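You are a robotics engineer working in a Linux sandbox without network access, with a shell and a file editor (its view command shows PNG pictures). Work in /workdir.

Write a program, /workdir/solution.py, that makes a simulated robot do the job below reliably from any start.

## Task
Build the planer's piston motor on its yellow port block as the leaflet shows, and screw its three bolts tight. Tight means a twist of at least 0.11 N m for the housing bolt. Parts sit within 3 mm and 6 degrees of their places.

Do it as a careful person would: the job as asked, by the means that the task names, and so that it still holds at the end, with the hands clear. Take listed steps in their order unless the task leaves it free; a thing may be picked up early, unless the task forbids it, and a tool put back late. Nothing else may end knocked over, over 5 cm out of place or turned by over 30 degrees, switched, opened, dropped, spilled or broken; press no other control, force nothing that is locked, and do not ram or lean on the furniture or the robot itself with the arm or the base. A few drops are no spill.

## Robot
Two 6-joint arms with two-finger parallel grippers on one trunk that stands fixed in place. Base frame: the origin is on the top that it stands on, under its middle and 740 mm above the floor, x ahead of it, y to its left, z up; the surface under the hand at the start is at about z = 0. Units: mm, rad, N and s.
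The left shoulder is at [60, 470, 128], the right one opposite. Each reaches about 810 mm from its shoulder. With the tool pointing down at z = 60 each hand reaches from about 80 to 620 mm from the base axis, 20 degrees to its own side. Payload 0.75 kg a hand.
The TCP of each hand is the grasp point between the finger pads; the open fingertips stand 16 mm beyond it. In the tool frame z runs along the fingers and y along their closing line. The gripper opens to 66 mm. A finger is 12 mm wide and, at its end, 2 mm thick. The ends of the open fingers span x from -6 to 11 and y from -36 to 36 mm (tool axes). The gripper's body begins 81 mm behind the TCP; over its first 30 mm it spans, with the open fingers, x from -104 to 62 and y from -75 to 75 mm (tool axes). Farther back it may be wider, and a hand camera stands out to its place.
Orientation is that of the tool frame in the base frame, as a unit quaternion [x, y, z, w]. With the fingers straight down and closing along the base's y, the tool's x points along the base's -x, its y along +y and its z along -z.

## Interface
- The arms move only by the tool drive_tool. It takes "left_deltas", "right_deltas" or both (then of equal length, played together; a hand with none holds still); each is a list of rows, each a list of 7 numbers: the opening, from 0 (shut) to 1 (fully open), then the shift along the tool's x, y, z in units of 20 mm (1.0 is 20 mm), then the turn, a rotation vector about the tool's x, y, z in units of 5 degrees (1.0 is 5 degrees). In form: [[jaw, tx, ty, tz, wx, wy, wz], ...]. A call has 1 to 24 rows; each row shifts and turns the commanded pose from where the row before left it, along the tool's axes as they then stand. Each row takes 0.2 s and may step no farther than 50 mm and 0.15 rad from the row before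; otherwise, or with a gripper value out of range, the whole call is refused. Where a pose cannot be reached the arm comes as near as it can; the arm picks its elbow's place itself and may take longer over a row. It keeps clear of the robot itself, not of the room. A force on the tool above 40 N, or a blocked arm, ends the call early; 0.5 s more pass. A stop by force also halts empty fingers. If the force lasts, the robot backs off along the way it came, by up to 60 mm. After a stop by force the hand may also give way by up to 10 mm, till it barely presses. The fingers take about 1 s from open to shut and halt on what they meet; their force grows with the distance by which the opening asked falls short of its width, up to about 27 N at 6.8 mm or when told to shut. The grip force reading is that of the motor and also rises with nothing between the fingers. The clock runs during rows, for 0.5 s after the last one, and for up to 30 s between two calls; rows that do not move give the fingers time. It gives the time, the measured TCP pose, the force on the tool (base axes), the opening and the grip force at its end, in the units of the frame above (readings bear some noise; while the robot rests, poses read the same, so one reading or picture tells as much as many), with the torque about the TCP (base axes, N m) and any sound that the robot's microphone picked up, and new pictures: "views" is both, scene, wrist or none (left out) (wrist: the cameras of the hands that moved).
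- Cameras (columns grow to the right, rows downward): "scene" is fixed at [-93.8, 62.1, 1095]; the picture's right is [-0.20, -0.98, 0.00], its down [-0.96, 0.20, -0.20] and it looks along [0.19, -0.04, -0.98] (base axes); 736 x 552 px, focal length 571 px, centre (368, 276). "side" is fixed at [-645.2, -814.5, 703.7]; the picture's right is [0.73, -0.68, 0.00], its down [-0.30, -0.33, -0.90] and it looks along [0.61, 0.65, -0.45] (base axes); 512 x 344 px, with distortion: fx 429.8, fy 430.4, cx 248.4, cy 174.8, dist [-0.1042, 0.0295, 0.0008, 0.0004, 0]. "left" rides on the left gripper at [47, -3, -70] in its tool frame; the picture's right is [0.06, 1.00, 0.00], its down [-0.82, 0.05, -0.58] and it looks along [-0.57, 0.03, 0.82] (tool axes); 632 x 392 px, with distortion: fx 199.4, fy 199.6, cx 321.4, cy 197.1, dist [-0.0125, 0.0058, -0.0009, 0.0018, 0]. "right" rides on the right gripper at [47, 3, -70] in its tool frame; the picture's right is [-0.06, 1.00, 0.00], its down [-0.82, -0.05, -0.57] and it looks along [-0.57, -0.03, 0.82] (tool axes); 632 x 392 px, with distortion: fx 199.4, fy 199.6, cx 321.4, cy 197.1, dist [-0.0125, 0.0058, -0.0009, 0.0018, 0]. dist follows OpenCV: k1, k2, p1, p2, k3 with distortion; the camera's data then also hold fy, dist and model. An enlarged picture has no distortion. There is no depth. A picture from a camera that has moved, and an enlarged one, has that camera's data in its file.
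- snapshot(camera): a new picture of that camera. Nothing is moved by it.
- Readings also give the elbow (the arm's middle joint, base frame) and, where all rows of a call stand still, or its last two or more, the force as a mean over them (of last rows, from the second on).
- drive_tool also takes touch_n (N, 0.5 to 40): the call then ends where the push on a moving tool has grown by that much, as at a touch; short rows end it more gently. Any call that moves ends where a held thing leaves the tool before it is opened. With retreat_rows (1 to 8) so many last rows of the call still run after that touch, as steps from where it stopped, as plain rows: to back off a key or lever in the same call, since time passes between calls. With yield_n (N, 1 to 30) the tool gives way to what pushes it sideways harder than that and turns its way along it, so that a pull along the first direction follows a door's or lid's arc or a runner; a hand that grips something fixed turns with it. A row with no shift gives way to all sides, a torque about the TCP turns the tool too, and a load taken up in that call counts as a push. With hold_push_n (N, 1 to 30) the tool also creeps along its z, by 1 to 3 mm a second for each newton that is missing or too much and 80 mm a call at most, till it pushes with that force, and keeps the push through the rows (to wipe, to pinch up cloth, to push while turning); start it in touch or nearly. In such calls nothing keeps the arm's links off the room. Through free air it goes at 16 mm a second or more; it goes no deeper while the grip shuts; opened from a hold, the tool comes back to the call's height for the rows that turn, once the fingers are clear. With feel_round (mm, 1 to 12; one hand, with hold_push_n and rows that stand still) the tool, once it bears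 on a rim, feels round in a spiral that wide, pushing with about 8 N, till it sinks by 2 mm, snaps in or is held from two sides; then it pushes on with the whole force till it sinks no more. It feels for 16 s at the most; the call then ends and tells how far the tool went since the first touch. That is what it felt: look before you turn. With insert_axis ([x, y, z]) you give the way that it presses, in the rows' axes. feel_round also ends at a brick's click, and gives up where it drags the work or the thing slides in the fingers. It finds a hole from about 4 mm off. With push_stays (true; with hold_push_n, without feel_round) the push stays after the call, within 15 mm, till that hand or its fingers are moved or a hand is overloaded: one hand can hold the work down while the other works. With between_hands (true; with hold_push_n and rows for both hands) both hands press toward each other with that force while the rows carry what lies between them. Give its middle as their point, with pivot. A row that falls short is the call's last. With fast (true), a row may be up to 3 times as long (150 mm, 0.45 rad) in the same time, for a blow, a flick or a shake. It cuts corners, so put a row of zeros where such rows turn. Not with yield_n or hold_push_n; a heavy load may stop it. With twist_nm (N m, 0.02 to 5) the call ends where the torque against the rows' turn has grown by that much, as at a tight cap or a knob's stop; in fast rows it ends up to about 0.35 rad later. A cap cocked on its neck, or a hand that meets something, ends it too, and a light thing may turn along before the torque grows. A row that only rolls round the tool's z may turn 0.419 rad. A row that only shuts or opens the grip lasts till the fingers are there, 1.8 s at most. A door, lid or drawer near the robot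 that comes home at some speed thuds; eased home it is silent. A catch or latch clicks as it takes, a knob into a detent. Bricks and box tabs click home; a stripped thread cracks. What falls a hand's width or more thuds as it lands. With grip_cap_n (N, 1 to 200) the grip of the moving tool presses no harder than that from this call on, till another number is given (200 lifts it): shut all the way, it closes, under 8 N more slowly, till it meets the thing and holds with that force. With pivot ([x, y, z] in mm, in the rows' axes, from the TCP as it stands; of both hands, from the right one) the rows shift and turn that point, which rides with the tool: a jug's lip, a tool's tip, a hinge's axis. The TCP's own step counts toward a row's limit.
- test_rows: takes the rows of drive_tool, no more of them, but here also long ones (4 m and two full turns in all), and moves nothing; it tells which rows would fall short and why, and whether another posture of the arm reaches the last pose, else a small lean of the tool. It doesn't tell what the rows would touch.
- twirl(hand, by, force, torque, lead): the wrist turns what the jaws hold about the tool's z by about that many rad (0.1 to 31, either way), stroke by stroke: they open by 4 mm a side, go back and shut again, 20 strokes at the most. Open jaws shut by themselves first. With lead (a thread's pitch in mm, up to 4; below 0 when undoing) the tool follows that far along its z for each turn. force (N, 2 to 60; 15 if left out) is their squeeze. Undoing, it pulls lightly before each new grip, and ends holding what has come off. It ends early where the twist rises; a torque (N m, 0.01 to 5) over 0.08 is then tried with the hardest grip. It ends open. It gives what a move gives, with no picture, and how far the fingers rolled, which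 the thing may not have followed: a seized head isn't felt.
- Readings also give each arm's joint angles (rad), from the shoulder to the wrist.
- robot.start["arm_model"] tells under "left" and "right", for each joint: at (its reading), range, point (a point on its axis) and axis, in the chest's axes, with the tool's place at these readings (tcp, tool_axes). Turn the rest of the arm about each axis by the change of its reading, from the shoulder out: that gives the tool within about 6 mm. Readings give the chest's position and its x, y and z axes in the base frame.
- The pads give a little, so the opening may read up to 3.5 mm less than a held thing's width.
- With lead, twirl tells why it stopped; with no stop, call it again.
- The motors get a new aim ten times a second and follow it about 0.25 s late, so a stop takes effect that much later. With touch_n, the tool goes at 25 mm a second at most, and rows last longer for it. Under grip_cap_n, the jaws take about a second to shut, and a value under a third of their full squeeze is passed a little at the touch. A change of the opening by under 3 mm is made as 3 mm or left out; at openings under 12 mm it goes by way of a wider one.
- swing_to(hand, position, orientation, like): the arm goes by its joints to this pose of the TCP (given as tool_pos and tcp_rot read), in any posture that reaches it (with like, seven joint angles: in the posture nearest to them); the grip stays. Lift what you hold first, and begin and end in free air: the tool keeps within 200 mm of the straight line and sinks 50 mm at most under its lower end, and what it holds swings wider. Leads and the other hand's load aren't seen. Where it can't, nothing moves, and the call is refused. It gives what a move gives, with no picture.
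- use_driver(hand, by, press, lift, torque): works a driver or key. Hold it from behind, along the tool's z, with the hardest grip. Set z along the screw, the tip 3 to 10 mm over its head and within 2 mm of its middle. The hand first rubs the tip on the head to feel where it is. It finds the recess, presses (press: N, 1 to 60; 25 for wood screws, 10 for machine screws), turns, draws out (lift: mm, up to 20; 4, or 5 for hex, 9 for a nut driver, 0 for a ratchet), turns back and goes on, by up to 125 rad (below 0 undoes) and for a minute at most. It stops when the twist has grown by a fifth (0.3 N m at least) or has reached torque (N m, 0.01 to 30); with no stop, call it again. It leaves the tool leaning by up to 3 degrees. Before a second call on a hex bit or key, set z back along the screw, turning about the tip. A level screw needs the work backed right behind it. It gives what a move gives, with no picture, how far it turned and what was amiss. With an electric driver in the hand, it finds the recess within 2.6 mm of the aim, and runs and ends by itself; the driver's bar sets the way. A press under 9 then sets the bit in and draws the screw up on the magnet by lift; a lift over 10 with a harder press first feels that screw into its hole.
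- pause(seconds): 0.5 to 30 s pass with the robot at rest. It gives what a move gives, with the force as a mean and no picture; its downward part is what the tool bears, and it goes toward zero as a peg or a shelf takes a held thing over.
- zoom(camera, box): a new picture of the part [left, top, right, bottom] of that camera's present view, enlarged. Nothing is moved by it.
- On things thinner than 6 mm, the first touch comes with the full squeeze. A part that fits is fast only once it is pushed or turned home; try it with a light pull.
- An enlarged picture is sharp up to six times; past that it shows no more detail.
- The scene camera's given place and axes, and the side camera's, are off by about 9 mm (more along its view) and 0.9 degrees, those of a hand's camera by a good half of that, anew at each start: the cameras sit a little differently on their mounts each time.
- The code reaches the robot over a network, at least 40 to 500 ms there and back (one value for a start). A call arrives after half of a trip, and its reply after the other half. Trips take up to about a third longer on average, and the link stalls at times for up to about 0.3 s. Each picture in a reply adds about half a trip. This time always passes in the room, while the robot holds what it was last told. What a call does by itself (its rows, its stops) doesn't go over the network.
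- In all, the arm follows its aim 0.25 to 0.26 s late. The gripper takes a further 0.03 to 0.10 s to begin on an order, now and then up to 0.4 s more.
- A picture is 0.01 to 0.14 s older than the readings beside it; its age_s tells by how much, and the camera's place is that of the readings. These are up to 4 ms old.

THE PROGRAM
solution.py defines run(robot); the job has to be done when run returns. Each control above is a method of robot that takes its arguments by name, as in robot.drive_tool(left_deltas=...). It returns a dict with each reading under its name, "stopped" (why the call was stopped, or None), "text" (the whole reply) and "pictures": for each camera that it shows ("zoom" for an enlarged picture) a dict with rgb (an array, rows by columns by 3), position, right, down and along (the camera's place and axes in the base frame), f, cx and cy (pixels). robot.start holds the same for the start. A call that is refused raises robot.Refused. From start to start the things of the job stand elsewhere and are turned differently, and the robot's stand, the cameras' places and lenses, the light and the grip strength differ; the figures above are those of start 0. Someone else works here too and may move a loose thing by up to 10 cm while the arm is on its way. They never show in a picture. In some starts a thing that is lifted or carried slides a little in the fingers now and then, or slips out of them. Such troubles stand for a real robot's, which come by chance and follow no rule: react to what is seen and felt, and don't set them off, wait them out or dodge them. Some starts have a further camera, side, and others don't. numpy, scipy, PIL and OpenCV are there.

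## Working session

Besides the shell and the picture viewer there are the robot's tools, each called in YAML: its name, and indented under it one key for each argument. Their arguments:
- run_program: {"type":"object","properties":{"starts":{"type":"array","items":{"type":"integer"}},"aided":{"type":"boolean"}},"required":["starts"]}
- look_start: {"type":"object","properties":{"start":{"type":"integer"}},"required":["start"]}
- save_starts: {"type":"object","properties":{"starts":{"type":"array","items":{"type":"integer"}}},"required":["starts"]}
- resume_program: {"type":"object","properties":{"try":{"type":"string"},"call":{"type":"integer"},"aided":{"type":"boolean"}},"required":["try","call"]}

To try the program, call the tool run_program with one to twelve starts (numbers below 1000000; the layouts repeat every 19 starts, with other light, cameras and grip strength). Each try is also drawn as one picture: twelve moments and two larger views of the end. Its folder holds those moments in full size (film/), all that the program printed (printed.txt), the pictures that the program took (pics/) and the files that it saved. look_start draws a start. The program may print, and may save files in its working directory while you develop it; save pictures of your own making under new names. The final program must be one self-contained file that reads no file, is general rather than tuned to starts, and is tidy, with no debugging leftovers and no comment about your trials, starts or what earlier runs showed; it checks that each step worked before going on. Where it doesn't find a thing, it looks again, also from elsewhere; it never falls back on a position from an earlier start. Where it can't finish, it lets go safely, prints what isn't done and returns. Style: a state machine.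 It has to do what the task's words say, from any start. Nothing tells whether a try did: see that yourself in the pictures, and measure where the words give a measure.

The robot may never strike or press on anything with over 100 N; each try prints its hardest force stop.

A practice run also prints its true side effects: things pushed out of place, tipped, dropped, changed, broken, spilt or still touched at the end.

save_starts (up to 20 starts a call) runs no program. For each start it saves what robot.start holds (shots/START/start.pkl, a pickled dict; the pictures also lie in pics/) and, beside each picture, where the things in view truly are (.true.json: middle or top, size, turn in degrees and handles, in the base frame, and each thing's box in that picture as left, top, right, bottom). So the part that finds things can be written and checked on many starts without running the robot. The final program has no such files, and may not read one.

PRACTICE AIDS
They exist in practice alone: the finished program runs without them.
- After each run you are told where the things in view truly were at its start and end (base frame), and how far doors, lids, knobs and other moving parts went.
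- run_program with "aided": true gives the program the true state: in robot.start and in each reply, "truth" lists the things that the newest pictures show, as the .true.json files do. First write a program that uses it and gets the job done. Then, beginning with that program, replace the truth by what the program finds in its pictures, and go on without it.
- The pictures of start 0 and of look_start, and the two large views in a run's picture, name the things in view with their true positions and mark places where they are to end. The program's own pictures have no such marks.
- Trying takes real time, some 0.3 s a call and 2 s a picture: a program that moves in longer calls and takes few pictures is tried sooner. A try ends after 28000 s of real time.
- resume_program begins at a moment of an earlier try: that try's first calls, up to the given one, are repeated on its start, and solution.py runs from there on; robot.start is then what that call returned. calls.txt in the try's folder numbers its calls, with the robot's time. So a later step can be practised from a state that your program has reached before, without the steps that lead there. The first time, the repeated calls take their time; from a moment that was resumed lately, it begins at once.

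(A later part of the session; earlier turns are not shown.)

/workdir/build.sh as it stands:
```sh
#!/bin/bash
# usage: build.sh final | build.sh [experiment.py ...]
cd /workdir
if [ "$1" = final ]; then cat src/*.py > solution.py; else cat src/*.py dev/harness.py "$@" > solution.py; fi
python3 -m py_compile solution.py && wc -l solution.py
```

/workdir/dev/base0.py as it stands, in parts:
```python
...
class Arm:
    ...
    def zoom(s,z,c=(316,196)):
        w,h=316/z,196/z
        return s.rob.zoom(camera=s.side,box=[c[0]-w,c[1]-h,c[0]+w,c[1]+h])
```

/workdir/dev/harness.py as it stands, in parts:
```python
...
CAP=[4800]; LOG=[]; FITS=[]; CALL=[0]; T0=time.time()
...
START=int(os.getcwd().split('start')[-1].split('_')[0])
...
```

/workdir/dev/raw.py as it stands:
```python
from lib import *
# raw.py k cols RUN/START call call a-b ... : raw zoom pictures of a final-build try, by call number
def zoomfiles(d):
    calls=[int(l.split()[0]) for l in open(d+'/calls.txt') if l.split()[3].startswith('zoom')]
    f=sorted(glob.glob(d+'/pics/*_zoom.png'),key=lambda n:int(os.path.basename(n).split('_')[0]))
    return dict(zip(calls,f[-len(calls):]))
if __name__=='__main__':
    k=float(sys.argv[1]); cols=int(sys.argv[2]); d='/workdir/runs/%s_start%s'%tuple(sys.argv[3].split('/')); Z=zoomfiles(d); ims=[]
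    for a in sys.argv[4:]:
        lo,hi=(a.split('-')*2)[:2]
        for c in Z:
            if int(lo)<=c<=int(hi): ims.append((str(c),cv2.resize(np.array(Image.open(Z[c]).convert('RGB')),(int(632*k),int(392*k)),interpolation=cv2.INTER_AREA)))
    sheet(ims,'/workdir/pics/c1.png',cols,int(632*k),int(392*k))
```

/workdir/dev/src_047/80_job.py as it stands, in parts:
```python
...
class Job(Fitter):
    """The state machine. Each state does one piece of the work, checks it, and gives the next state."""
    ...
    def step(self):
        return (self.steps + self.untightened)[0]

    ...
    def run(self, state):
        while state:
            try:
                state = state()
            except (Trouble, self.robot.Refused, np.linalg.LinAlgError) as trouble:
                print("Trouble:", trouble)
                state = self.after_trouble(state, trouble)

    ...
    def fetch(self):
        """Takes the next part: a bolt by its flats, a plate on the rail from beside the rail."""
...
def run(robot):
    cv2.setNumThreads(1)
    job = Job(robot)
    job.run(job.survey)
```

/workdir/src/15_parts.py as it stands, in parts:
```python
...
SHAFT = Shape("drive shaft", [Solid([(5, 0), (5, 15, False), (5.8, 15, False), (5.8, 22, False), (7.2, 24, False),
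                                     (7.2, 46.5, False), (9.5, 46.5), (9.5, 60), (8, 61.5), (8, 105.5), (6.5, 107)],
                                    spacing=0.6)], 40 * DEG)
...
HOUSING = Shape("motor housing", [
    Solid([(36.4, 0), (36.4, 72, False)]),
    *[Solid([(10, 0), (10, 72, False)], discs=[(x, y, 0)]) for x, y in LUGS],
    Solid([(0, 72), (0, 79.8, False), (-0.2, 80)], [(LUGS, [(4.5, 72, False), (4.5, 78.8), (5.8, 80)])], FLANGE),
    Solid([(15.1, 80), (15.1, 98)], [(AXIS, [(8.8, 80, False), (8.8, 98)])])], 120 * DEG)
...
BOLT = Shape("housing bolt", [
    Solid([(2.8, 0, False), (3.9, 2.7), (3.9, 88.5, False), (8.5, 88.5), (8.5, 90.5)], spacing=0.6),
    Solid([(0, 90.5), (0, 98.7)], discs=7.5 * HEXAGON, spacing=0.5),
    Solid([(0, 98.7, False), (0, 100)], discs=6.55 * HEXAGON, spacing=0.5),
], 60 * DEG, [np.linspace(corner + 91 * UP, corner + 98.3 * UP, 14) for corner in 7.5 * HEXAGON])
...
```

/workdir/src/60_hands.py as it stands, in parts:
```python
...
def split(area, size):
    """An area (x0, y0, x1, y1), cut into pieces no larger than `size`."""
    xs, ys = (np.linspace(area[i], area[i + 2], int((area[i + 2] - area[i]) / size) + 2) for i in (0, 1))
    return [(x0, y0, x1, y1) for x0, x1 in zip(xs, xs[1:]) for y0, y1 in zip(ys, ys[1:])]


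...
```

View /workdir/pics/c1.png

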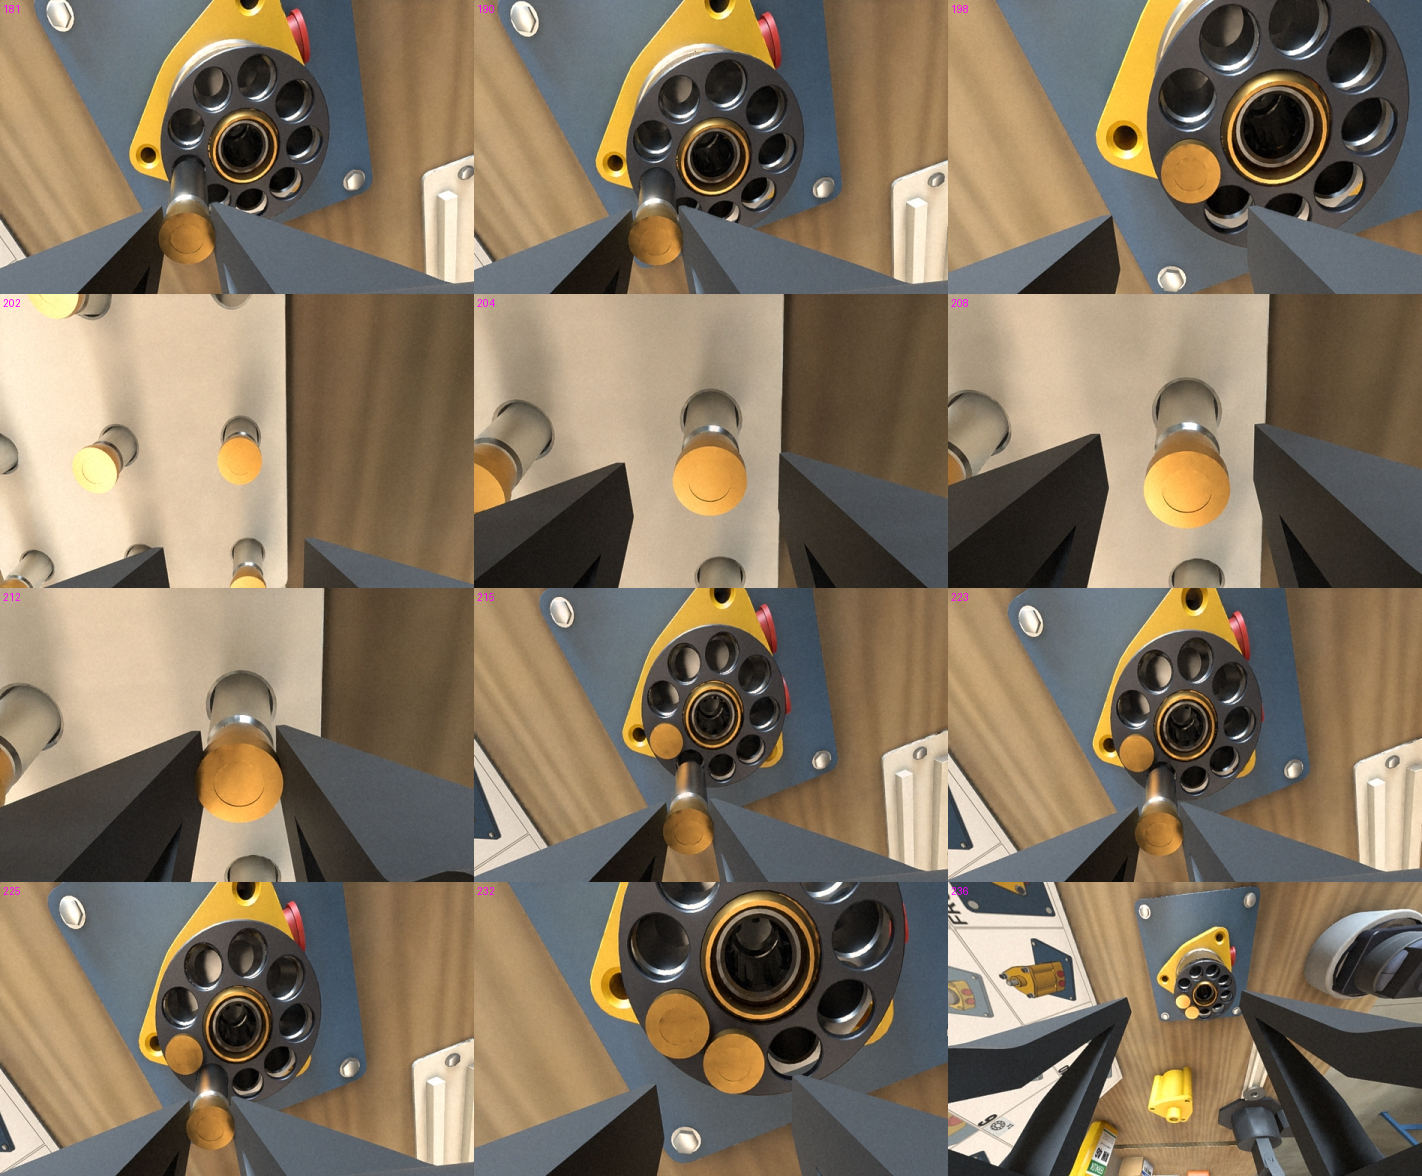

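```bash
cd /workdir/dev; for s in 61 67; do echo $s; sed -n '170,420p' ../runs/048_start$s/calls.txt | awk '{printf "%s%s ", $1,substr($4,1,1)} END {print ""}'; done; python3 raw.py 0.4 6 048/61 175-345
```

```text
61
170d 171d 172d 173z 174d 175d 176z 177d 178d 179d 180d 181d 182z 183d 184d 185d 186d 187d 188d 189d 190d 191d 192z 193t 194s 195d 196z 197d 198z 199d 200d 201z 202d 203z 204d 205d 206z 207d 208d 209d 210z 211d 212d 213d 214z 215d 216d 217d 218d 219d 220d 221z 222t 223s 224d 225z 226d 227z 228d 229d 230d 231z 232d 233z 234d 235d 236z 237d 238d 239z 240d 241d 242d 243d 244d 245d 246d 247d 248d 249z 250d 251d 252d 253d 254d 255d 256d 257d 258d 259d 260z 261t 262s 263d 264z 265d 266z 267d 268d 269z 270d 271d 272d 273z 274d 275d 276d 277z 278d 279d 280d 281d 282d 283d 284d 285z 286d 287d 288z 289d 290d 291d 292d 293d 294d 295z 296t 297s 298d 299z 300d 301z 302d 303d 304z 305d 306d 307z 308d 309d 310z 311d 312z 313d 314d 315d 316d 317d 318d 319d 320d 321d 322d 323z 324d 325d 326d 327d 328d 329d 330d 331z 332d 333s 334d 335z 336z 337s 338d 339z 340z 341t 342s 343d 344z 345d 346d 347d 348z 349d 350d 351z 352d 353d 354d 355d 356d 357d 358d 359d 360s 361d 362z 363z 364s 365d 366z 367z 368t 369s 370d 371z 372d 373d 374z 375d 376d 377z 378d 379d 380d 381d 382d 383d 384d 385d 386s 387d 388z 389z 390s 391d 392z 393z 394d 395s 396d 397z 398z 399s 400d 401z 402z 403d 404s 405d 406z 407z 408s 409d 410z 411z 412d 413s 414d 415z 416z 417s 418d 419z 420z 
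67
170d 171d 172z 173d 174z 175d 176d 177z 178d 179d 180z 181d 182d 183d 184z 185d 186d 187d 188z 189d 190d 191d 192z 193d 194d 195d 196d 197d 198d 199z 200t 201s 202d 203z 204d 205z 206d 207d 208d 209z 210d 211d 212z 213d 214d 215z 216d 217d 218d 219d 220d 221z 222d 223z 224d 225d 226d 227d 228d 229d 230z 231t 232s 233d 234z 235d 236z 237d 238d 239z 240d 241d 242d 243z 244d 245d 246z 247d 248d 249z 250d 251d 252d 253d 254d 255z 256d 257d 258d 259d 260d 261d 262d 263d 264d 265d 266d 267d 268z 269t 270s 271d 272z 273d 274z 275d 276d 277z 278d 279z 280d 281d 282d 283z 284d 285z 286d 287d 288d 289d 290z 291d 292d 293d 294d 295d 296d 297z 298t 299s 300d 301z 302d 303z 304d 305d 306d 307z 308d 309d 310d 311z 312d 313d 314z 315d 316d 317z 318d 319d 320z 321d 322d 323d 324d 325d 326d 327z 328t 329s 330d 331z 332d 333z 334d 335d 336z 337d 338d 339z 340d 341d 342z 343d 344d 345d 346d 347d 348d 349z 350d 351d 352z 353d 354d 355d 356d 357d 358d 359z 360t 361s 362d 363z 364d 365z 366d 367d 368z 369d 370d 371d 372z 373d 374d 375z 376d 377d 378d 379z 380d 381d 382d 383d 384d 385z 386d 387d 388d 389d 390d 391d 392d 393z 394d 395s 396d 397z 398z 399s 400d 401z 402z 403t 404s 405d 406z 407d 408d 409d 410z 411d 412d 413z 414d 415d 416d 417d 418d 419d 420d 
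```

View /workdir/pics/c1.png

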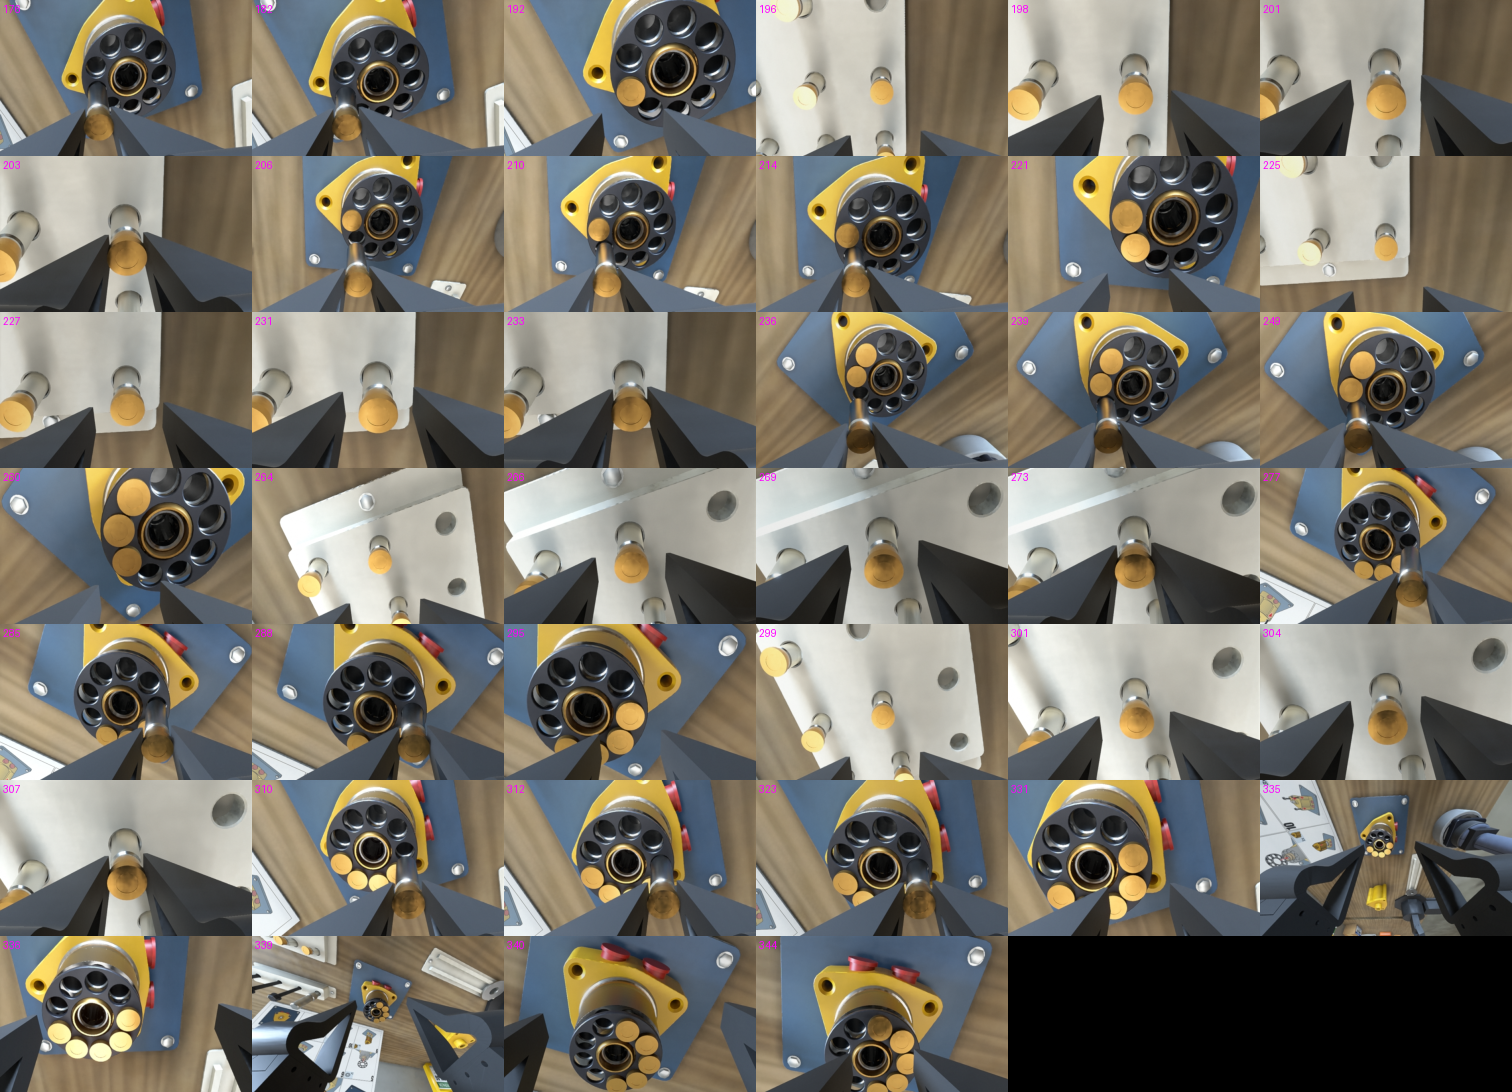

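```bash
cd /workdir; cat dev/drop.py dev/p2.py dev/mix2.py | head -150; cat dev/n.sh; cat > dev/rot1.py <<'EOF'

def dev_main(rob):
    job=Job(rob); fetch=Job.fetch; rec=Job.recover
    def f(self):
        return None if (self.step.part.shape is SHAFT and START!=57) or self.step.part.shape is BOLT else fetch(self)
    f.__name__='fetch'; Job.fetch=f
    def r(self):
        return None if self.step.troubles>=2 or (self.step.part.shape is HOUSING) else rec(self)
    r.__name__='recover'; Job.recover=r
    CAP[0]=1700
    job.run(job.survey)
EOF
./build.sh dev/rot1.py
```

```text
# ---- rehearsal: open the fingers in the carry, to practise the recovery
RNG=np.random.default_rng(START*7+SALT); DONE=set(); ARMED=[None]; SINCE=[None]
def wants(job,part):
    kind=PLAN[START%len(PLAN)]; n=part.shape.name.split()[-1]
    return id(part) not in DONE and RNG.random()<kind.get(n,0)
_insert=Fitter.insert
def insert(self,step):
    w=wants(self,step.part); DONE.add(id(step.part)); arm=self.arm
    if w and step.part.shape in RODS and RNG.random()<0.55:
        d=ring(RNG.uniform(5,14),1,RNG.uniform(0,6.28))[0]; arm.move(pose((*d,0))@arm.tool(),free=False)
        arm.set_jaw(arm.held_width+10); arm.set_jaw(0); note('DROPPED',step.part.shape.name,'row lift',arm.tool()[:3,3]); raise Trouble('rehearsed drop')
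    if w: ARMED[0]=step.part
    _insert(self,step)
Fitter.insert=insert
_play=Arm.play
def play(self,rows,aim,**o):
    if ARMED[0] is not None and self.load is ARMED[0] and len(rows)>6:
        ARMED[0]=None; k=int(RNG.integers(1,max(2,int(0.7*(len(rows)-4)))))
        w=min(1.0,(self.held_width+8)/OPENING)
        _play(self,rows[:k]+[[w,*r[1:]] for r in rows[k:k+2]],aim); self.jaw=0.0
        _play(self,[[0.0,0,0,0,0,0,0]],aim); self.aim=self.joints; self.settle()
        note('DROPPED',self.load.shape.name,'row',k,'of',len(rows),self.tool()[:3,3]); return 'rehearsed drop'
    return _play(self,rows,aim,**o)
Arm.play=play
_after=Job.after_trouble
def after_trouble(self,state,trouble):
    r=_after(self,state,trouble)
    return self.give_up if r==self.recover and self.step.troubles>4 else r
Job.after_trouble=after_trouble
_comb3=Hands.comb; NC=[0]
def comb(self,*a):
    NC[0]+=1
    if NC[0]>7: NC[0]=0; raise Lost('dev: search cut')
    return _comb3(self,*a)
Hands.comb=comb
_seek=Hands.seek
def seek(self,*a): NC[0]=0; return _seek(self,*a)
Hands.seek=seek
_give_up=Job.give_up
def give_up(self):
    note('FAILED',self.step.part.shape.name,len(self.steps))
    _give_up(self)
    if self.steps and self.step.part.shape in(PISTON,BOLT):
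        st=self.steps.pop(0); self.forget(st.part); self.arm.load=None
        if st in self.untightened: self.untightened.remove(st)
        if st.part.shape is PISTON and self.steps[0].part is self.shaft: self.forget(self.plates[1],*self.pistons); self.expect(self.rotor,self.plates[1].pose,0.5,0.5)
        if self.steps: return self.fetch
    return self.finish
give_up.__name__='give_up'; Job.give_up=give_up
_check=Job.check
def check(self):
    r=_check(self)
    return self.finish if self.steps and self.steps[0].part.shape.name.split()[-1]==PLAN[START%len(PLAN)].get('stop') else r
check.__name__='check'; Job.check=check
def dev_main(rob):
    job=Job(rob)
    if NOTIGHT: job.tighten=job.finish
    job.run(job.survey)
SALT=4; NOTIGHT=True; CAP[0]=3000
PLAN=[dict(piston=0.35,shaft=1,bolt=0.7,stop='none'),dict(piston=0.2,shaft=1,bolt=0.7,valve=1,plate=1,guide=1,retainer=1,stop='none')]
# ---- rehearsal: whole job; bolts are let go in the lift or carry, at most two a run
CAP[0]=5400
RNG=np.random.default_rng(START*7+11); DONE=set(); ARMED=[None]; LEFT=[2]
_insert=Fitter.insert
def insert(self,step):
    first=id(step.part) not in DONE; DONE.add(id(step.part)); arm=self.arm
    if first and step.part.shape is BOLT and LEFT[0] and RNG.random()<(0.8 if LEFT[0]==2 else 0.5):
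        LEFT[0]-=1
        if RNG.random()<0.35:
            d=ring(RNG.uniform(3,12),1,RNG.uniform(0,6.28))[0]; arm.move(pose((*d,0))@arm.tool(),free=False)
            arm.set_jaw(arm.held_width+10); arm.set_jaw(0); note('DROPPED',step.part.shape.name,'row lift',arm.tool()[:3,3]); raise Trouble('rehearsed drop')
        ARMED[0]=step.part
    _insert(self,step)
Fitter.insert=insert
_play=Arm.play
def play(self,rows,aim,**o):
    if ARMED[0] is not None and self.load is ARMED[0] and len(rows)>6:
        ARMED[0]=None; k=int(RNG.integers(1,max(2,int(0.9*(len(rows)-4)))))
        w=min(1.0,(self.held_width+8)/OPENING)
        _play(self,rows[:k]+[[w,*r[1:]] for r in rows[k:k+2]],aim); self.jaw=0.0
        _play(self,[[0.0,0,0,0,0,0,0]],aim); self.aim=self.joints; self.settle()
        note('DROPPED',self.load.shape.name,'row',k,'of',len(rows),self.tool()[:3,3]); return 'rehearsed drop'
    return _play(self,rows,aim,**o)
Arm.play=play
#!/bin/bash
# n.sh RUN from to [egrep-pattern]
awk -v a=$2 -v b=$3 '{n=$1; gsub(/[][]/,"",n); if(n+0>=a && n+0<=b) print}' /workdir/runs/$1/notes.txt | grep -E "${4:-.}" | sed -E 's/ +/ /g; s/ cpu [0-9.]+//; s/\.0([],])/\1/g' | cut -c1-${W:-150}
2222 solution.py
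```

run_program:
  starts: [57,59,61,67]
  aided: true

```text
start 57: the program ran to its end; ended at 923 s after 581 calls; force stops 0; side effects: none; picture: runs/049_start57/film.png
truly, at the start (base frame, mm): valve plate middle [75.0, 145.0, 16.0], turned -70.0 degrees; cylinder barrel middle [175.0, 179.0, 24.0], turned -86.0 degrees; ball guide middle [295.0, 129.0, 7.0], turned -108.0 degrees; piston retainer middle [75.0, 235.0, 15.0], turned -90.0 degrees; motor piston middle [59.0, -169.0, 29.0], turned -90.0 degrees; motor piston middle [59.0, -215.0, 29.0], turned -90.0 degrees; motor piston middle [59.0, -261.0, 29.0], turned -90.0 degrees; motor piston middle [105.0, -169.0, 29.0], turned -90.0 degrees; motor piston middle [105.0, -215.0, 29.0], turned -90.0 degrees; motor piston middle [105.0, -261.0, 29.0], turned -90.0 degrees; motor piston middle [151.0, -169.0, 29.0], turned -90.0 degrees; motor piston middle [151.0, -215.0, 29.0], turned -90.0 degrees; motor piston middle [151.0, -261.0, 29.0], turned -90.0 degrees; drive shaft middle [250.0, -166.0, 58.0], turned -90.0 degrees; thrust plate middle [75.0, 325.0, 16.0], turned -90.0 degrees; motor housing middle [210.0, 320.0, 49.0], turned -80.0 degrees
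truly, at the end (base frame, mm): valve plate middle [210.0, 0.0, 51.0], turned -90.0 degrees; cylinder barrel middle [210.0, 0.0, 77.0], turned -90.0 degrees; ball guide middle [210.0, 0.0, 100.0], turned -120.0 degrees; piston retainer middle [210.0, 0.0, 103.0], turned -90.0 degrees; motor piston middle [214.0, 21.0, 85.0], turned -122.0 degrees; motor piston middle [226.0, 13.0, 85.0], turned -100.0 degrees; motor piston middle [231.0, -1.0, 85.0], turned -107.0 degrees; motor piston middle [190.0, -8.0, 85.0], turned -94.0 degrees; motor piston middle [190.0, 7.0, 85.0], turned -97.0 degrees; motor piston middle [199.0, 18.0, 85.0], turned -95.0 degrees; motor piston middle [226.0, -14.0, 85.0], turned -97.0 degrees; motor piston middle [213.0, -22.0, 85.0], turned -95.0 degrees; motor piston middle [199.0, -19.0, 85.0], turned -78.0 degrees; drive shaft middle [210.0, 0.0, 108.0], turned -90.0 degrees; thrust plate middle [210.0, 0.0, 112.0], turned -70.0 degrees; motor housing middle [219.0, 0.0, 93.0], turned -90.0 degrees
calls 581 wall 1284 cpu 159

start 59: the program ran to its end; ended at 851 s after 419 calls; force stops 0; side effects: none; picture: runs/049_start59/film.png
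truly, at the start (base frame, mm): valve plate middle [75.0, 145.0, 16.0], turned -70.0 degrees; cylinder barrel middle [161.0, 146.0, 24.0], turned -96.0 degrees; ball guide middle [236.0, 163.0, 7.0], turned -112.0 degrees; piston retainer middle [75.0, 235.0, 15.0], turned -90.0 degrees; motor piston middle [59.0, -169.0, 29.0], turned -90.0 degrees; motor piston middle [59.0, -215.0, 29.0], turned -90.0 degrees; motor piston middle [59.0, -261.0, 29.0], turned -90.0 degrees; motor piston middle [105.0, -169.0, 29.0], turned -90.0 degrees; motor piston middle [105.0, -215.0, 29.0], turned -90.0 degrees; motor piston middle [105.0, -261.0, 29.0], turned -90.0 degrees; motor piston middle [151.0, -169.0, 29.0], turned -90.0 degrees; motor piston middle [151.0, -215.0, 29.0], turned -90.0 degrees; motor piston middle [151.0, -261.0, 29.0], turned -90.0 degrees; drive shaft middle [250.0, -166.0, 58.0], turned -90.0 degrees; thrust plate middle [75.0, 325.0, 16.0], turned -90.0 degrees; motor housing middle [286.0, 265.0, 49.0], turned -102.0 degrees
truly, at the end (base frame, mm): valve plate middle [210.0, 0.0, 51.0], turned -90.0 degrees; cylinder barrel middle [210.0, 0.0, 77.0], turned -90.0 degrees; ball guide middle [210.0, -1.0, 100.0], turned -130.0 degrees; piston retainer middle [210.0, 0.0, 103.0], turned -90.0 degrees; motor piston middle [214.0, 21.0, 85.0], turned -111.0 degrees; motor piston middle [227.0, 13.0, 85.0], turned -106.0 degrees; motor piston middle [231.0, 0.0, 85.0], turned -124.0 degrees; motor piston middle [105.0, -169.0, 29.0], turned -90.0 degrees; motor piston middle [107.0, 89.0, 7.0], turned -24.0 degrees; motor piston middle [199.0, 19.0, 85.0], turned -116.0 degrees; motor piston middle [151.0, -169.0, 29.0], turned -90.0 degrees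; motor piston middle [151.0, -215.0, 29.0], turned -90.0 degrees; motor piston middle [151.0, -261.0, 29.0], turned -90.0 degrees; drive shaft middle [250.0, -166.0, 58.0], turned -90.0 degrees; thrust plate middle [75.0, 325.0, 16.0], turned -90.0 degrees; motor housing middle [286.0, 265.0, 49.0], turned -102.0 degrees
Trouble: stopped in row 7 (right hand): the held thing left the tool; the commanded pose is now the measured one
Trouble: the piston is not where it should be
calls 419 wall 1223 cpu 133

start 61: the program ran to its end; ended at 824 s after 446 calls; force stops 0; side effects: none; picture: runs/049_start61/film.png
truly, at the start (base frame, mm): valve plate middle [75.0, 145.0, 16.0], turned -70.0 degrees; cylinder barrel middle [165.0, 177.0, 24.0], turned -84.0 degrees; ball guide middle [237.0, 138.0, 7.0], turned -82.0 degrees; piston retainer middle [75.0, 235.0, 15.0], turned -90.0 degrees; motor piston middle [59.0, -169.0, 29.0], turned -90.0 degrees; motor piston middle [59.0, -215.0, 29.0], turned -90.0 degrees; motor piston middle [59.0, -261.0, 29.0], turned -90.0 degrees; motor piston middle [105.0, -169.0, 29.0], turned -90.0 degrees; motor piston middle [105.0, -215.0, 29.0], turned -90.0 degrees; motor piston middle [105.0, -261.0, 29.0], turned -90.0 degrees; motor piston middle [151.0, -169.0, 29.0], turned -90.0 degrees; motor piston middle [151.0, -215.0, 29.0], turned -90.0 degrees; motor piston middle [151.0, -261.0, 29.0], turned -90.0 degrees; drive shaft middle [250.0, -166.0, 58.0], turned -90.0 degrees; thrust plate middle [75.0, 325.0, 16.0], turned -90.0 degrees; motor housing middle [255.0, 313.0, 49.0], turned -98.0 degrees
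truly, at the end (base frame, mm): valve plate middle [210.0, 0.0, 51.0], turned -90.0 degrees; cylinder barrel middle [210.0, 0.0, 77.0], turned -90.0 degrees; ball guide middle [210.0, 0.0, 100.0], turned -90.0 degrees; piston retainer middle [210.0, 0.0, 103.0], turned -90.0 degrees; motor piston middle [214.0, 22.0, 85.0], turned -110.0 degrees; motor piston middle [226.0, 14.0, 85.0], turned -106.0 degrees; motor piston middle [231.0, 0.0, 85.0], turned -110.0 degrees; motor piston middle [190.0, -7.0, 85.0], turned -95.0 degrees; motor piston middle [189.0, 8.0, 85.0], turned -96.0 degrees; motor piston middle [199.0, 19.0, 85.0], turned -126.0 degrees; motor piston middle [226.0, -14.0, 85.0], turned -119.0 degrees; motor piston middle [213.0, -21.0, 85.0], turned -161.0 degrees; motor piston middle [199.0, -18.0, 85.0], turned -44.0 degrees; drive shaft middle [250.0, -166.0, 58.0], turned -90.0 degrees; thrust plate middle [75.0, 325.0, 16.0], turned -90.0 degrees; motor housing middle [255.0, 313.0, 49.0], turned -98.0 degrees
Trouble: stopped in row 10 (right hand): the held thing left the tool; the commanded pose is now the measured one
calls 446 wall 1035 cpu 141

start 67: the program ran to its end; ended at 736 s after 449 calls; force stops 0; side effects: none; picture: runs/049_start67/film.png
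truly, at the start (base frame, mm): valve plate middle [75.0, 145.0, 16.0], turned -70.0 degrees; cylinder barrel middle [174.0, 145.0, 24.0], turned -101.0 degrees; ball guide middle [255.0, 147.0, 7.0], turned -67.0 degrees; piston retainer middle [75.0, 235.0, 15.0], turned -90.0 degrees; motor piston middle [59.0, -169.0, 29.0], turned -90.0 degrees; motor piston middle [59.0, -215.0, 29.0], turned -90.0 degrees; motor piston middle [59.0, -261.0, 29.0], turned -90.0 degrees; motor piston middle [105.0, -169.0, 29.0], turned -90.0 degrees; motor piston middle [105.0, -215.0, 29.0], turned -90.0 degrees; motor piston middle [105.0, -261.0, 29.0], turned -90.0 degrees; motor piston middle [151.0, -169.0, 29.0], turned -90.0 degrees; motor piston middle [151.0, -215.0, 29.0], turned -90.0 degrees; motor piston middle [151.0, -261.0, 29.0], turned -90.0 degrees; drive shaft middle [250.0, -166.0, 58.0], turned -90.0 degrees; thrust plate middle [75.0, 325.0, 16.0], turned -90.0 degrees; motor housing middle [273.0, 266.0, 49.0], turned -49.0 degrees
truly, at the end (base frame, mm): valve plate middle [210.0, 0.0, 51.0], turned -90.0 degrees; cylinder barrel middle [210.0, 0.0, 77.0], turned -90.0 degrees; ball guide middle [210.0, 0.0, 100.0], turned -80.0 degrees; piston retainer middle [210.0, 0.0, 103.0], turned -90.0 degrees; motor piston middle [213.0, 21.0, 85.0], turned -111.0 degrees; motor piston middle [226.0, 14.0, 85.0], turned -81.0 degrees; motor piston middle [231.0, 0.0, 85.0], turned -110.0 degrees; motor piston middle [190.0, -7.0, 85.0], turned -96.0 degrees; motor piston middle [190.0, 7.0, 85.0], turned -95.0 degrees; motor piston middle [199.0, 19.0, 85.0], turned -96.0 degrees; motor piston middle [226.0, -14.0, 85.0], turned -124.0 degrees; motor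 piston middle [214.0, -21.0, 85.0], turned -105.0 degrees; motor piston middle [199.0, -19.0, 85.0], turned -36.0 degrees; drive shaft middle [250.0, -166.0, 58.0], turned -90.0 degrees; thrust plate middle [75.0, 325.0, 16.0], turned -90.0 degrees; motor housing middle [273.0, 266.0, 49.0], turned -49.0 degrees
calls 449 wall 1016 cpu 141
```

```bash
cd /workdir; cat > dev/drift.py <<'EOF'
import re,glob,sys,numpy as np
np.set_printoptions(linewidth=200,suppress=True,precision=1)
num=lambda s:[float(x) for x in re.findall(r'-?\d+\.?\d*',s)]
rows=[];big=[]
for f in sorted(glob.glob('/workdir/runs/04[4579]_*/notes.txt')):
    st=None;last=[]
    for l in open(f):
        if ' STATE ' in l: st=l.split()[2:4]
        if st==['fit','piston'] and ' h sink' in l: last=num(l.split('z')[1].split('F')[0])[1:]; rows.append((np.hypot(*last[:2]),last,f[14:25],l.split()[0]))
        if st and st[1]=='piston' and 'fit cylinder barrel' in l:
            v=num(l.split(' d ')[1].split('chi')[0])
            if abs(v[5])>1.5: big.append((f[14:25],l.split()[0],st[0],v[5]))
d=np.array([r[0] for r in rows]); print(len(d),np.percentile(d,[50,90,99,100]))
for r in sorted(rows,key=lambda r:-r[0])[:12]: print(r)
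print(big)
EOF
python3 dev/drift.py; W=170 dev/n.sh 049_start59 198 240 "mv|STATE| h |PLACED|truth (cyl|piston ret)"
```

```text
997 [0.5 1.1 1.9 2.7]
(np.float64(2.700240730009086), [-0.33, 2.68, 6.79], '049_start59', '[398]')
(np.float64(2.0707728026029315), [0.8, 1.91, 10.05], '044_start46', '[190]')
(np.float64(2.020396000787964), [1.06, 1.72, 21.7], '044_start47', '[259]')
(np.float64(1.9531000998412753), [0.11, -1.95, 14.85], '045_start8/', '[260]')
(np.float64(1.936620768245554), [0.32, 1.91, 28.88], '045_start9/', '[441]')
(np.float64(1.927200041511), [1.21, 1.5, 27.75], '047_start4/', '[417]')
(np.float64(1.9231744590650117), [-0.65, -1.81, 17.07], '044_start9/', '[191]')
(np.float64(1.9137659209004638), [1.05, 1.6, 19.03], '047_start51', '[446]')
(np.float64(1.9126160095534073), [0.1, 1.91, 29.54], '047_start42', '[206]')
(np.float64(1.9082190649922772), [-0.38, -1.87, 26.16], '045_start0/', '[389]')
(np.float64(1.875446613476374), [-1.38, 1.27, 8.62], '044_start46', '[261]')
(np.float64(1.8261708572858126), [0.15, 1.82, 18.77], '047_start4/', '[184]')
[('045_start0/', '[254]', 'fit', 1.55)]
[200] mv r n 17 dq [ 367 -796 1122 -11 -330 -157] mm [-0.5 0.3 1.3] tcp [ 54.5 -211.5 144.5] 
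[202] mv r n 5 dq [ 2 101 150 2 -245 0] mm [ 0.4 -0.8 0.8] tcp [ 54.7 -212.5 80.6] 
[204] mv r n 1 dq [ 0 20 0 -2 -13 9] mm [0.2 0.1 1.5] tcp [ 54.6 -211.2 76.8] 
[205] mv r n 2 dq [ -2 23 28 3 -57 -3] mm [ 1.4 -0.4 -2. ] tcp [ 55.8 -211.8 61.8] 
[207] mv r n 1 dq [ 9 0 -3 -4 2 9] mm [-0.4 0.2 0.2] tcp [ 54. -211.2 62.8] 
[210] mv r n 5 dq [ 0 -76 -78 0 154 0] mm [-0.1 0.6 -2.4] tcp [ 53.8 -210.3 100.5] contact
[210] STATE fit piston 14 t=438
[211] mv r n 20 dq [ -355 791 -1371 16 568 0] mm [-1.9 0.9 -1.1] tcp [221.4 15.4 183.4] 
[213] mv r n 2 dq [ -3 -16 62 -4 -55 4] mm [ 0.5 0.6 -3.3] tcp [223.8 15.1 165.5] 
[213] h insert z105 [0.54 0.36 0.79] F [1.5, 5.8, 2.2]
[214] mv r n 1 dq [ 0 0 -6 2 7 0] mm [-0.2 -0.7 -0.8] tcp [223.2 14.1 166.5] 
[215] mv r n 1 dq [ 0 0 0 0 -4 0] mm [-0.3 1. 1.6] tcp [223.1 15.8 168.1] 
[216] mv r n 1 dq [ 0 0 0 -3 5 0] mm [-1.3 -1.2 -1.8] tcp [222. 13.7 166.3] 
[217] mv r n 1 dq [ 0 0 0 -4 -8 0] mm [-0. 0.6 1.5] tcp [223.1 15.4 167.8] 
[218] mv r n 1 dq [ 0 0 0 -1 3 0] mm [0.1 0.5 0.5] tcp [223.2 15.3 168.3] 
[219] mv r n 1 dq [0 0 4 0 0 0] mm [ 0.2 -0.6 -0.4] tcp [223.2 14.2 166.8] 
[220] mv r n 1 dq [ 0 0 0 1 -3 0] mm [0. 1.6 1.9] tcp [223.2 16.3 168.7] 
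[222] mv r n 1 dq [ 0 0 5 -3 2 0] mm [ 0.6 -0.6 0.6] tcp [223.8 14.2 167.8] 
[223] mv r n 1 dq [ 0 0 0 3 -2 0] mm [0.6 0. 1. ] tcp [223.9 14.7 168.8] 
[224] mv r n 1 dq [ 0 0 5 3 -4 0] mm [0.2 0.3 0.4] tcp [223.6 15.1 167.6] 
[225] mv r n 4 dq [ -1 -7 43 3 -38 0] mm [-0.2 0.2 0.5] tcp [223.1 14.7 158.7] contact
[225] h enter z105 [-0.19 0.19 -5.94] F [2.3, 5.5, 1.5]
[225] h insert z94 [-0.3 -0.14 5.89] F [2.3, 5.5, 1.5]
[226] mv r n 1 dq [ 0 0 11 -1 -12 0] mm [-0.2 -0.3 -2.3] tcp [223.1 14.6 153. ] 
[227] mv r n 1 dq [ 0 0 -8 0 7 0] mm [-0.5 -0.5 -0.1] tcp [222.7 14.3 155.2] 
[228] mv r n 1 dq [ 0 0 0 -2 -3 0] mm [-0.1 0.5 1.8] tcp [223.2 15.2 157. ] 
[229] mv r n 1 dq [ 0 0 5 -1 -3 0] mm [0.4 0.8 0.5] tcp [223.6 15.6 155.8] 
[230] mv r n 1 dq [0 0 0 0 4 0] mm [-0.3 -0.6 0.2] tcp [223. 14.1 156. ] 
[231] mv r n 1 dq [ 0 0 0 0 -3 0] mm [-0.1 0.5 1.5] tcp [223.2 15.2 157.6] 
[232] mv r n 1 dq [ 0 0 7 -1 -5 0] mm [0.3 1. 0.9] tcp [223.6 15.7 156.3] 
[234] mv r n 1 dq [ 0 0 5 -2 -2 0] mm [-0.1 0.7 1.5] tcp [223.2 15.7 156.5] 
[235] mv r n 1 dq [ 0 0 5 -2 -2 0] mm [-0.3 0.1 -0.8] tcp [223. 15.1 154.2] 
[236] mv r n 3 dq [ -1 -5 35 1 -34 0] mm [ 0.2 1.1 -0.3] tcp [223.6 15.8 145.7] contact
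[236] h enter z94 [ 0.27 1.21 -6.84] F [2.2, 5.3, 1]
[236] h sink z61 [ 0.25 1.33 26.16] F [2.2, 5.3, 1]
[237] mv r n 2 dq [ 0 -3 31 0 -27 0] mm [-0.2 0.2 -0.1] tcp [223.2 14.8 137.5] contact
[237] h sink z61 [-0.14 0.35 17.92] F [-0.8, -1.9, -1.6]
[238] mv r n 2 dq [ 0 4 20 -1 -21 -1] mm [0.2 1. 0.3] tcp [223.6 15.5 129.8] contact
[238] h sink z61 [ 0.38 0.96 10.22] F [1.1, 1.1, 0.9]
```

```bash
cd /workdir; cat > solution.py <<'EOF'
import numpy as np
def run(robot):
    s=robot.start
    print(s['time'],s['right_tool_pos'],s['right_joint angles'],s['right_grip_width'],s['right_force'],s['right_tcp_rot'])
    r=robot.zoom(camera='right',box=[190,130,440,285])
    t=r['truth']; t=t['things'] if isinstance(t,dict) else t
    for x in t:
        if 'barrel' in x['name'] or 'retainer' in x['name'] or ('piston' in x['name'] and x['centre'][2]>60): print(x['name'],x['centre'],x.get('yaw'),x.get('tilt'))
EOF
```

```text
(no output)
```

resume_program:
  try: "048_start59"
  call: 228
  aided: true

```text
start 59: the program ran to its end; ended at 478 s after 1 calls; force stops 0; side effects: motor piston is still touched; picture: runs/050_start59/film.png
truly, at the start (base frame, mm): valve plate middle [75.0, 145.0, 16.0], turned -70.0 degrees; cylinder barrel middle [161.0, 146.0, 24.0], turned -96.0 degrees; ball guide middle [236.0, 163.0, 7.0], turned -112.0 degrees; piston retainer middle [75.0, 235.0, 15.0], turned -90.0 degrees; motor piston middle [59.0, -169.0, 29.0], turned -90.0 degrees; motor piston middle [59.0, -215.0, 29.0], turned -90.0 degrees; motor piston middle [59.0, -261.0, 29.0], turned -90.0 degrees; motor piston middle [105.0, -169.0, 29.0], turned -90.0 degrees; motor piston middle [105.0, -215.0, 29.0], turned -90.0 degrees; motor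 piston middle [105.0, -261.0, 29.0], turned -90.0 degrees; motor piston middle [151.0, -169.0, 29.0], turned -90.0 degrees; motor piston middle [151.0, -215.0, 29.0], turned -90.0 degrees; motor piston middle [151.0, -261.0, 29.0], turned -90.0 degrees; drive shaft middle [250.0, -166.0, 58.0], turned -90.0 degrees; thrust plate middle [75.0, 325.0, 16.0], turned -90.0 degrees; motor housing middle [286.0, 265.0, 49.0], turned -102.0 degrees
truly, at the end (base frame, mm): valve plate middle [210.0, 0.0, 51.0], turned -90.0 degrees; cylinder barrel middle [210.0, 0.0, 77.0], turned -79.0 degrees; ball guide middle [210.0, 0.0, 100.0], turned -119.0 degrees; piston retainer middle [210.0, 0.0, 103.0], turned -82.0 degrees; motor piston middle [59.0, -169.0, 29.0], turned -90.0 degrees; motor piston middle [224.0, 16.0, 96.0], turned -119.0 degrees; motor piston middle [231.0, 4.0, 85.0], turned -94.0 degrees; motor piston middle [105.0, -169.0, 29.0], turned -90.0 degrees; motor piston middle [105.0, -215.0, 29.0], turned -90.0 degrees; motor piston middle [105.0, -261.0, 29.0], turned -90.0 degrees; motor piston middle [151.0, -169.0, 29.0], turned -90.0 degrees; motor piston middle [151.0, -215.0, 29.0], turned -90.0 degrees; motor piston middle [151.0, -261.0, 29.0], turned -90.0 degrees; drive shaft middle [250.0, -166.0, 58.0], turned -90.0 degrees; thrust plate middle [75.0, 325.0, 16.0], turned -90.0 degrees; motor housing middle [286.0, 265.0, 49.0], turned -102.0 degrees
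477.0 [221.8, 25.9, 122.8] [1.274, 0.581, 0.0, 1.07, -0.049, 1.45, -0.056] 12.5 [0.6, 6.2, 4.2] [-0.618, 0.785, -0.008, 0.031]
cylinder barrel [210.0, 0.0, 77.0] -79.0 0
piston retainer [210.0, 0.0, 103.0] -82.0 0
motor piston [224.0, 16.0, 96.0] -119.0 3
motor piston [231.0, 4.0, 85.0] -94.0 1
```

resume_program:
  try: "048_start59"
  call: 225
  aided: true

```text
start 59: the program ran to its end; ended at 471 s after 1 calls; force stops 0; side effects: motor piston is still touched; picture: runs/051_start59/film.png
truly, at the start (base frame, mm): valve plate middle [75.0, 145.0, 16.0], turned -70.0 degrees; cylinder barrel middle [161.0, 146.0, 24.0], turned -96.0 degrees; ball guide middle [236.0, 163.0, 7.0], turned -112.0 degrees; piston retainer middle [75.0, 235.0, 15.0], turned -90.0 degrees; motor piston middle [59.0, -169.0, 29.0], turned -90.0 degrees; motor piston middle [59.0, -215.0, 29.0], turned -90.0 degrees; motor piston middle [59.0, -261.0, 29.0], turned -90.0 degrees; motor piston middle [105.0, -169.0, 29.0], turned -90.0 degrees; motor piston middle [105.0, -215.0, 29.0], turned -90.0 degrees; motor piston middle [105.0, -261.0, 29.0], turned -90.0 degrees; motor piston middle [151.0, -169.0, 29.0], turned -90.0 degrees; motor piston middle [151.0, -215.0, 29.0], turned -90.0 degrees; motor piston middle [151.0, -261.0, 29.0], turned -90.0 degrees; drive shaft middle [250.0, -166.0, 58.0], turned -90.0 degrees; thrust plate middle [75.0, 325.0, 16.0], turned -90.0 degrees; motor housing middle [286.0, 265.0, 49.0], turned -102.0 degrees
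truly, at the end (base frame, mm): valve plate middle [210.0, 0.0, 51.0], turned -90.0 degrees; cylinder barrel middle [210.0, 0.0, 77.0], turned -91.0 degrees; ball guide middle [211.0, 0.0, 100.0], turned -128.0 degrees; piston retainer middle [210.0, 0.0, 103.0], turned -90.0 degrees; motor piston middle [59.0, -169.0, 29.0], turned -90.0 degrees; motor piston middle [227.0, 14.0, 122.0], turned -119.0 degrees; motor piston middle [232.0, 0.0, 85.0], turned -109.0 degrees; motor piston middle [105.0, -169.0, 29.0], turned -90.0 degrees; motor piston middle [105.0, -215.0, 29.0], turned -90.0 degrees; motor piston middle [105.0, -261.0, 29.0], turned -90.0 degrees; motor piston middle [151.0, -169.0, 29.0], turned -90.0 degrees; motor piston middle [151.0, -215.0, 29.0], turned -90.0 degrees; motor piston middle [151.0, -261.0, 29.0], turned -90.0 degrees; drive shaft middle [250.0, -166.0, 58.0], turned -90.0 degrees; thrust plate middle [75.0, 325.0, 16.0], turned -90.0 degrees; motor housing middle [286.0, 265.0, 49.0], turned -102.0 degrees
469.6 [224.1, 26.0, 150.0] [1.271, 0.585, 0.0, 0.972, -0.052, 1.55, -0.056] 12.5 [-0.1, -0.2, -1.4] [-0.615, 0.788, -0.011, 0.03]
cylinder barrel [210.0, 0.0, 77.0] -91.0 0
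piston retainer [210.0, 0.0, 103.0] -90.0 0
motor piston [227.0, 14.0, 122.0] -119.0 0
motor piston [232.0, 0.0, 85.0] -109.0 0
```

resume_program:
  try: "048_start59"
  call: 226
  aided: true

```text
start 59: the program ran to its end; ended at 474 s after 1 calls; force stops 0; side effects: motor piston is still touched; picture: runs/052_start59/film.png
truly, at the start (base frame, mm): valve plate middle [75.0, 145.0, 16.0], turned -70.0 degrees; cylinder barrel middle [161.0, 146.0, 24.0], turned -96.0 degrees; ball guide middle [236.0, 163.0, 7.0], turned -112.0 degrees; piston retainer middle [75.0, 235.0, 15.0], turned -90.0 degrees; motor piston middle [59.0, -169.0, 29.0], turned -90.0 degrees; motor piston middle [59.0, -215.0, 29.0], turned -90.0 degrees; motor piston middle [59.0, -261.0, 29.0], turned -90.0 degrees; motor piston middle [105.0, -169.0, 29.0], turned -90.0 degrees; motor piston middle [105.0, -215.0, 29.0], turned -90.0 degrees; motor piston middle [105.0, -261.0, 29.0], turned -90.0 degrees; motor piston middle [151.0, -169.0, 29.0], turned -90.0 degrees; motor piston middle [151.0, -215.0, 29.0], turned -90.0 degrees; motor piston middle [151.0, -261.0, 29.0], turned -90.0 degrees; drive shaft middle [250.0, -166.0, 58.0], turned -90.0 degrees; thrust plate middle [75.0, 325.0, 16.0], turned -90.0 degrees; motor housing middle [286.0, 265.0, 49.0], turned -102.0 degrees
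truly, at the end (base frame, mm): valve plate middle [210.0, 0.0, 51.0], turned -90.0 degrees; cylinder barrel middle [210.0, 0.0, 77.0], turned -78.0 degrees; ball guide middle [210.0, 0.0, 100.0], turned -119.0 degrees; piston retainer middle [210.0, 0.0, 103.0], turned -82.0 degrees; motor piston middle [59.0, -169.0, 29.0], turned -90.0 degrees; motor piston middle [225.0, 15.0, 110.0], turned -119.0 degrees; motor piston middle [231.0, 4.0, 85.0], turned -94.0 degrees; motor piston middle [105.0, -169.0, 29.0], turned -90.0 degrees; motor piston middle [105.0, -215.0, 29.0], turned -90.0 degrees; motor piston middle [105.0, -261.0, 29.0], turned -90.0 degrees; motor piston middle [151.0, -169.0, 29.0], turned -90.0 degrees; motor piston middle [151.0, -215.0, 29.0], turned -90.0 degrees; motor piston middle [151.0, -261.0, 29.0], turned -90.0 degrees; drive shaft middle [250.0, -166.0, 58.0], turned -90.0 degrees; thrust plate middle [75.0, 325.0, 16.0], turned -90.0 degrees; motor housing middle [286.0, 265.0, 49.0], turned -102.0 degrees
472.7 [223.0, 25.2, 137.1] [1.272, 0.581, 0.0, 1.023, -0.052, 1.504, -0.054] 12.7 [0.7, 4.1, 0.9] [-0.616, 0.787, -0.011, 0.03]
cylinder barrel [210.0, 0.0, 77.0] -78.0 0
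piston retainer [210.0, 0.0, 103.0] -82.0 0
motor piston [225.0, 15.0, 110.0] -119.0 5
motor piston [231.0, 4.0, 85.0] -94.0 1
```

```bash
cd /workdir/dev; python3 raw.py 1.1 2 048/59 215 223 225 232
```

```text
(no output)
```

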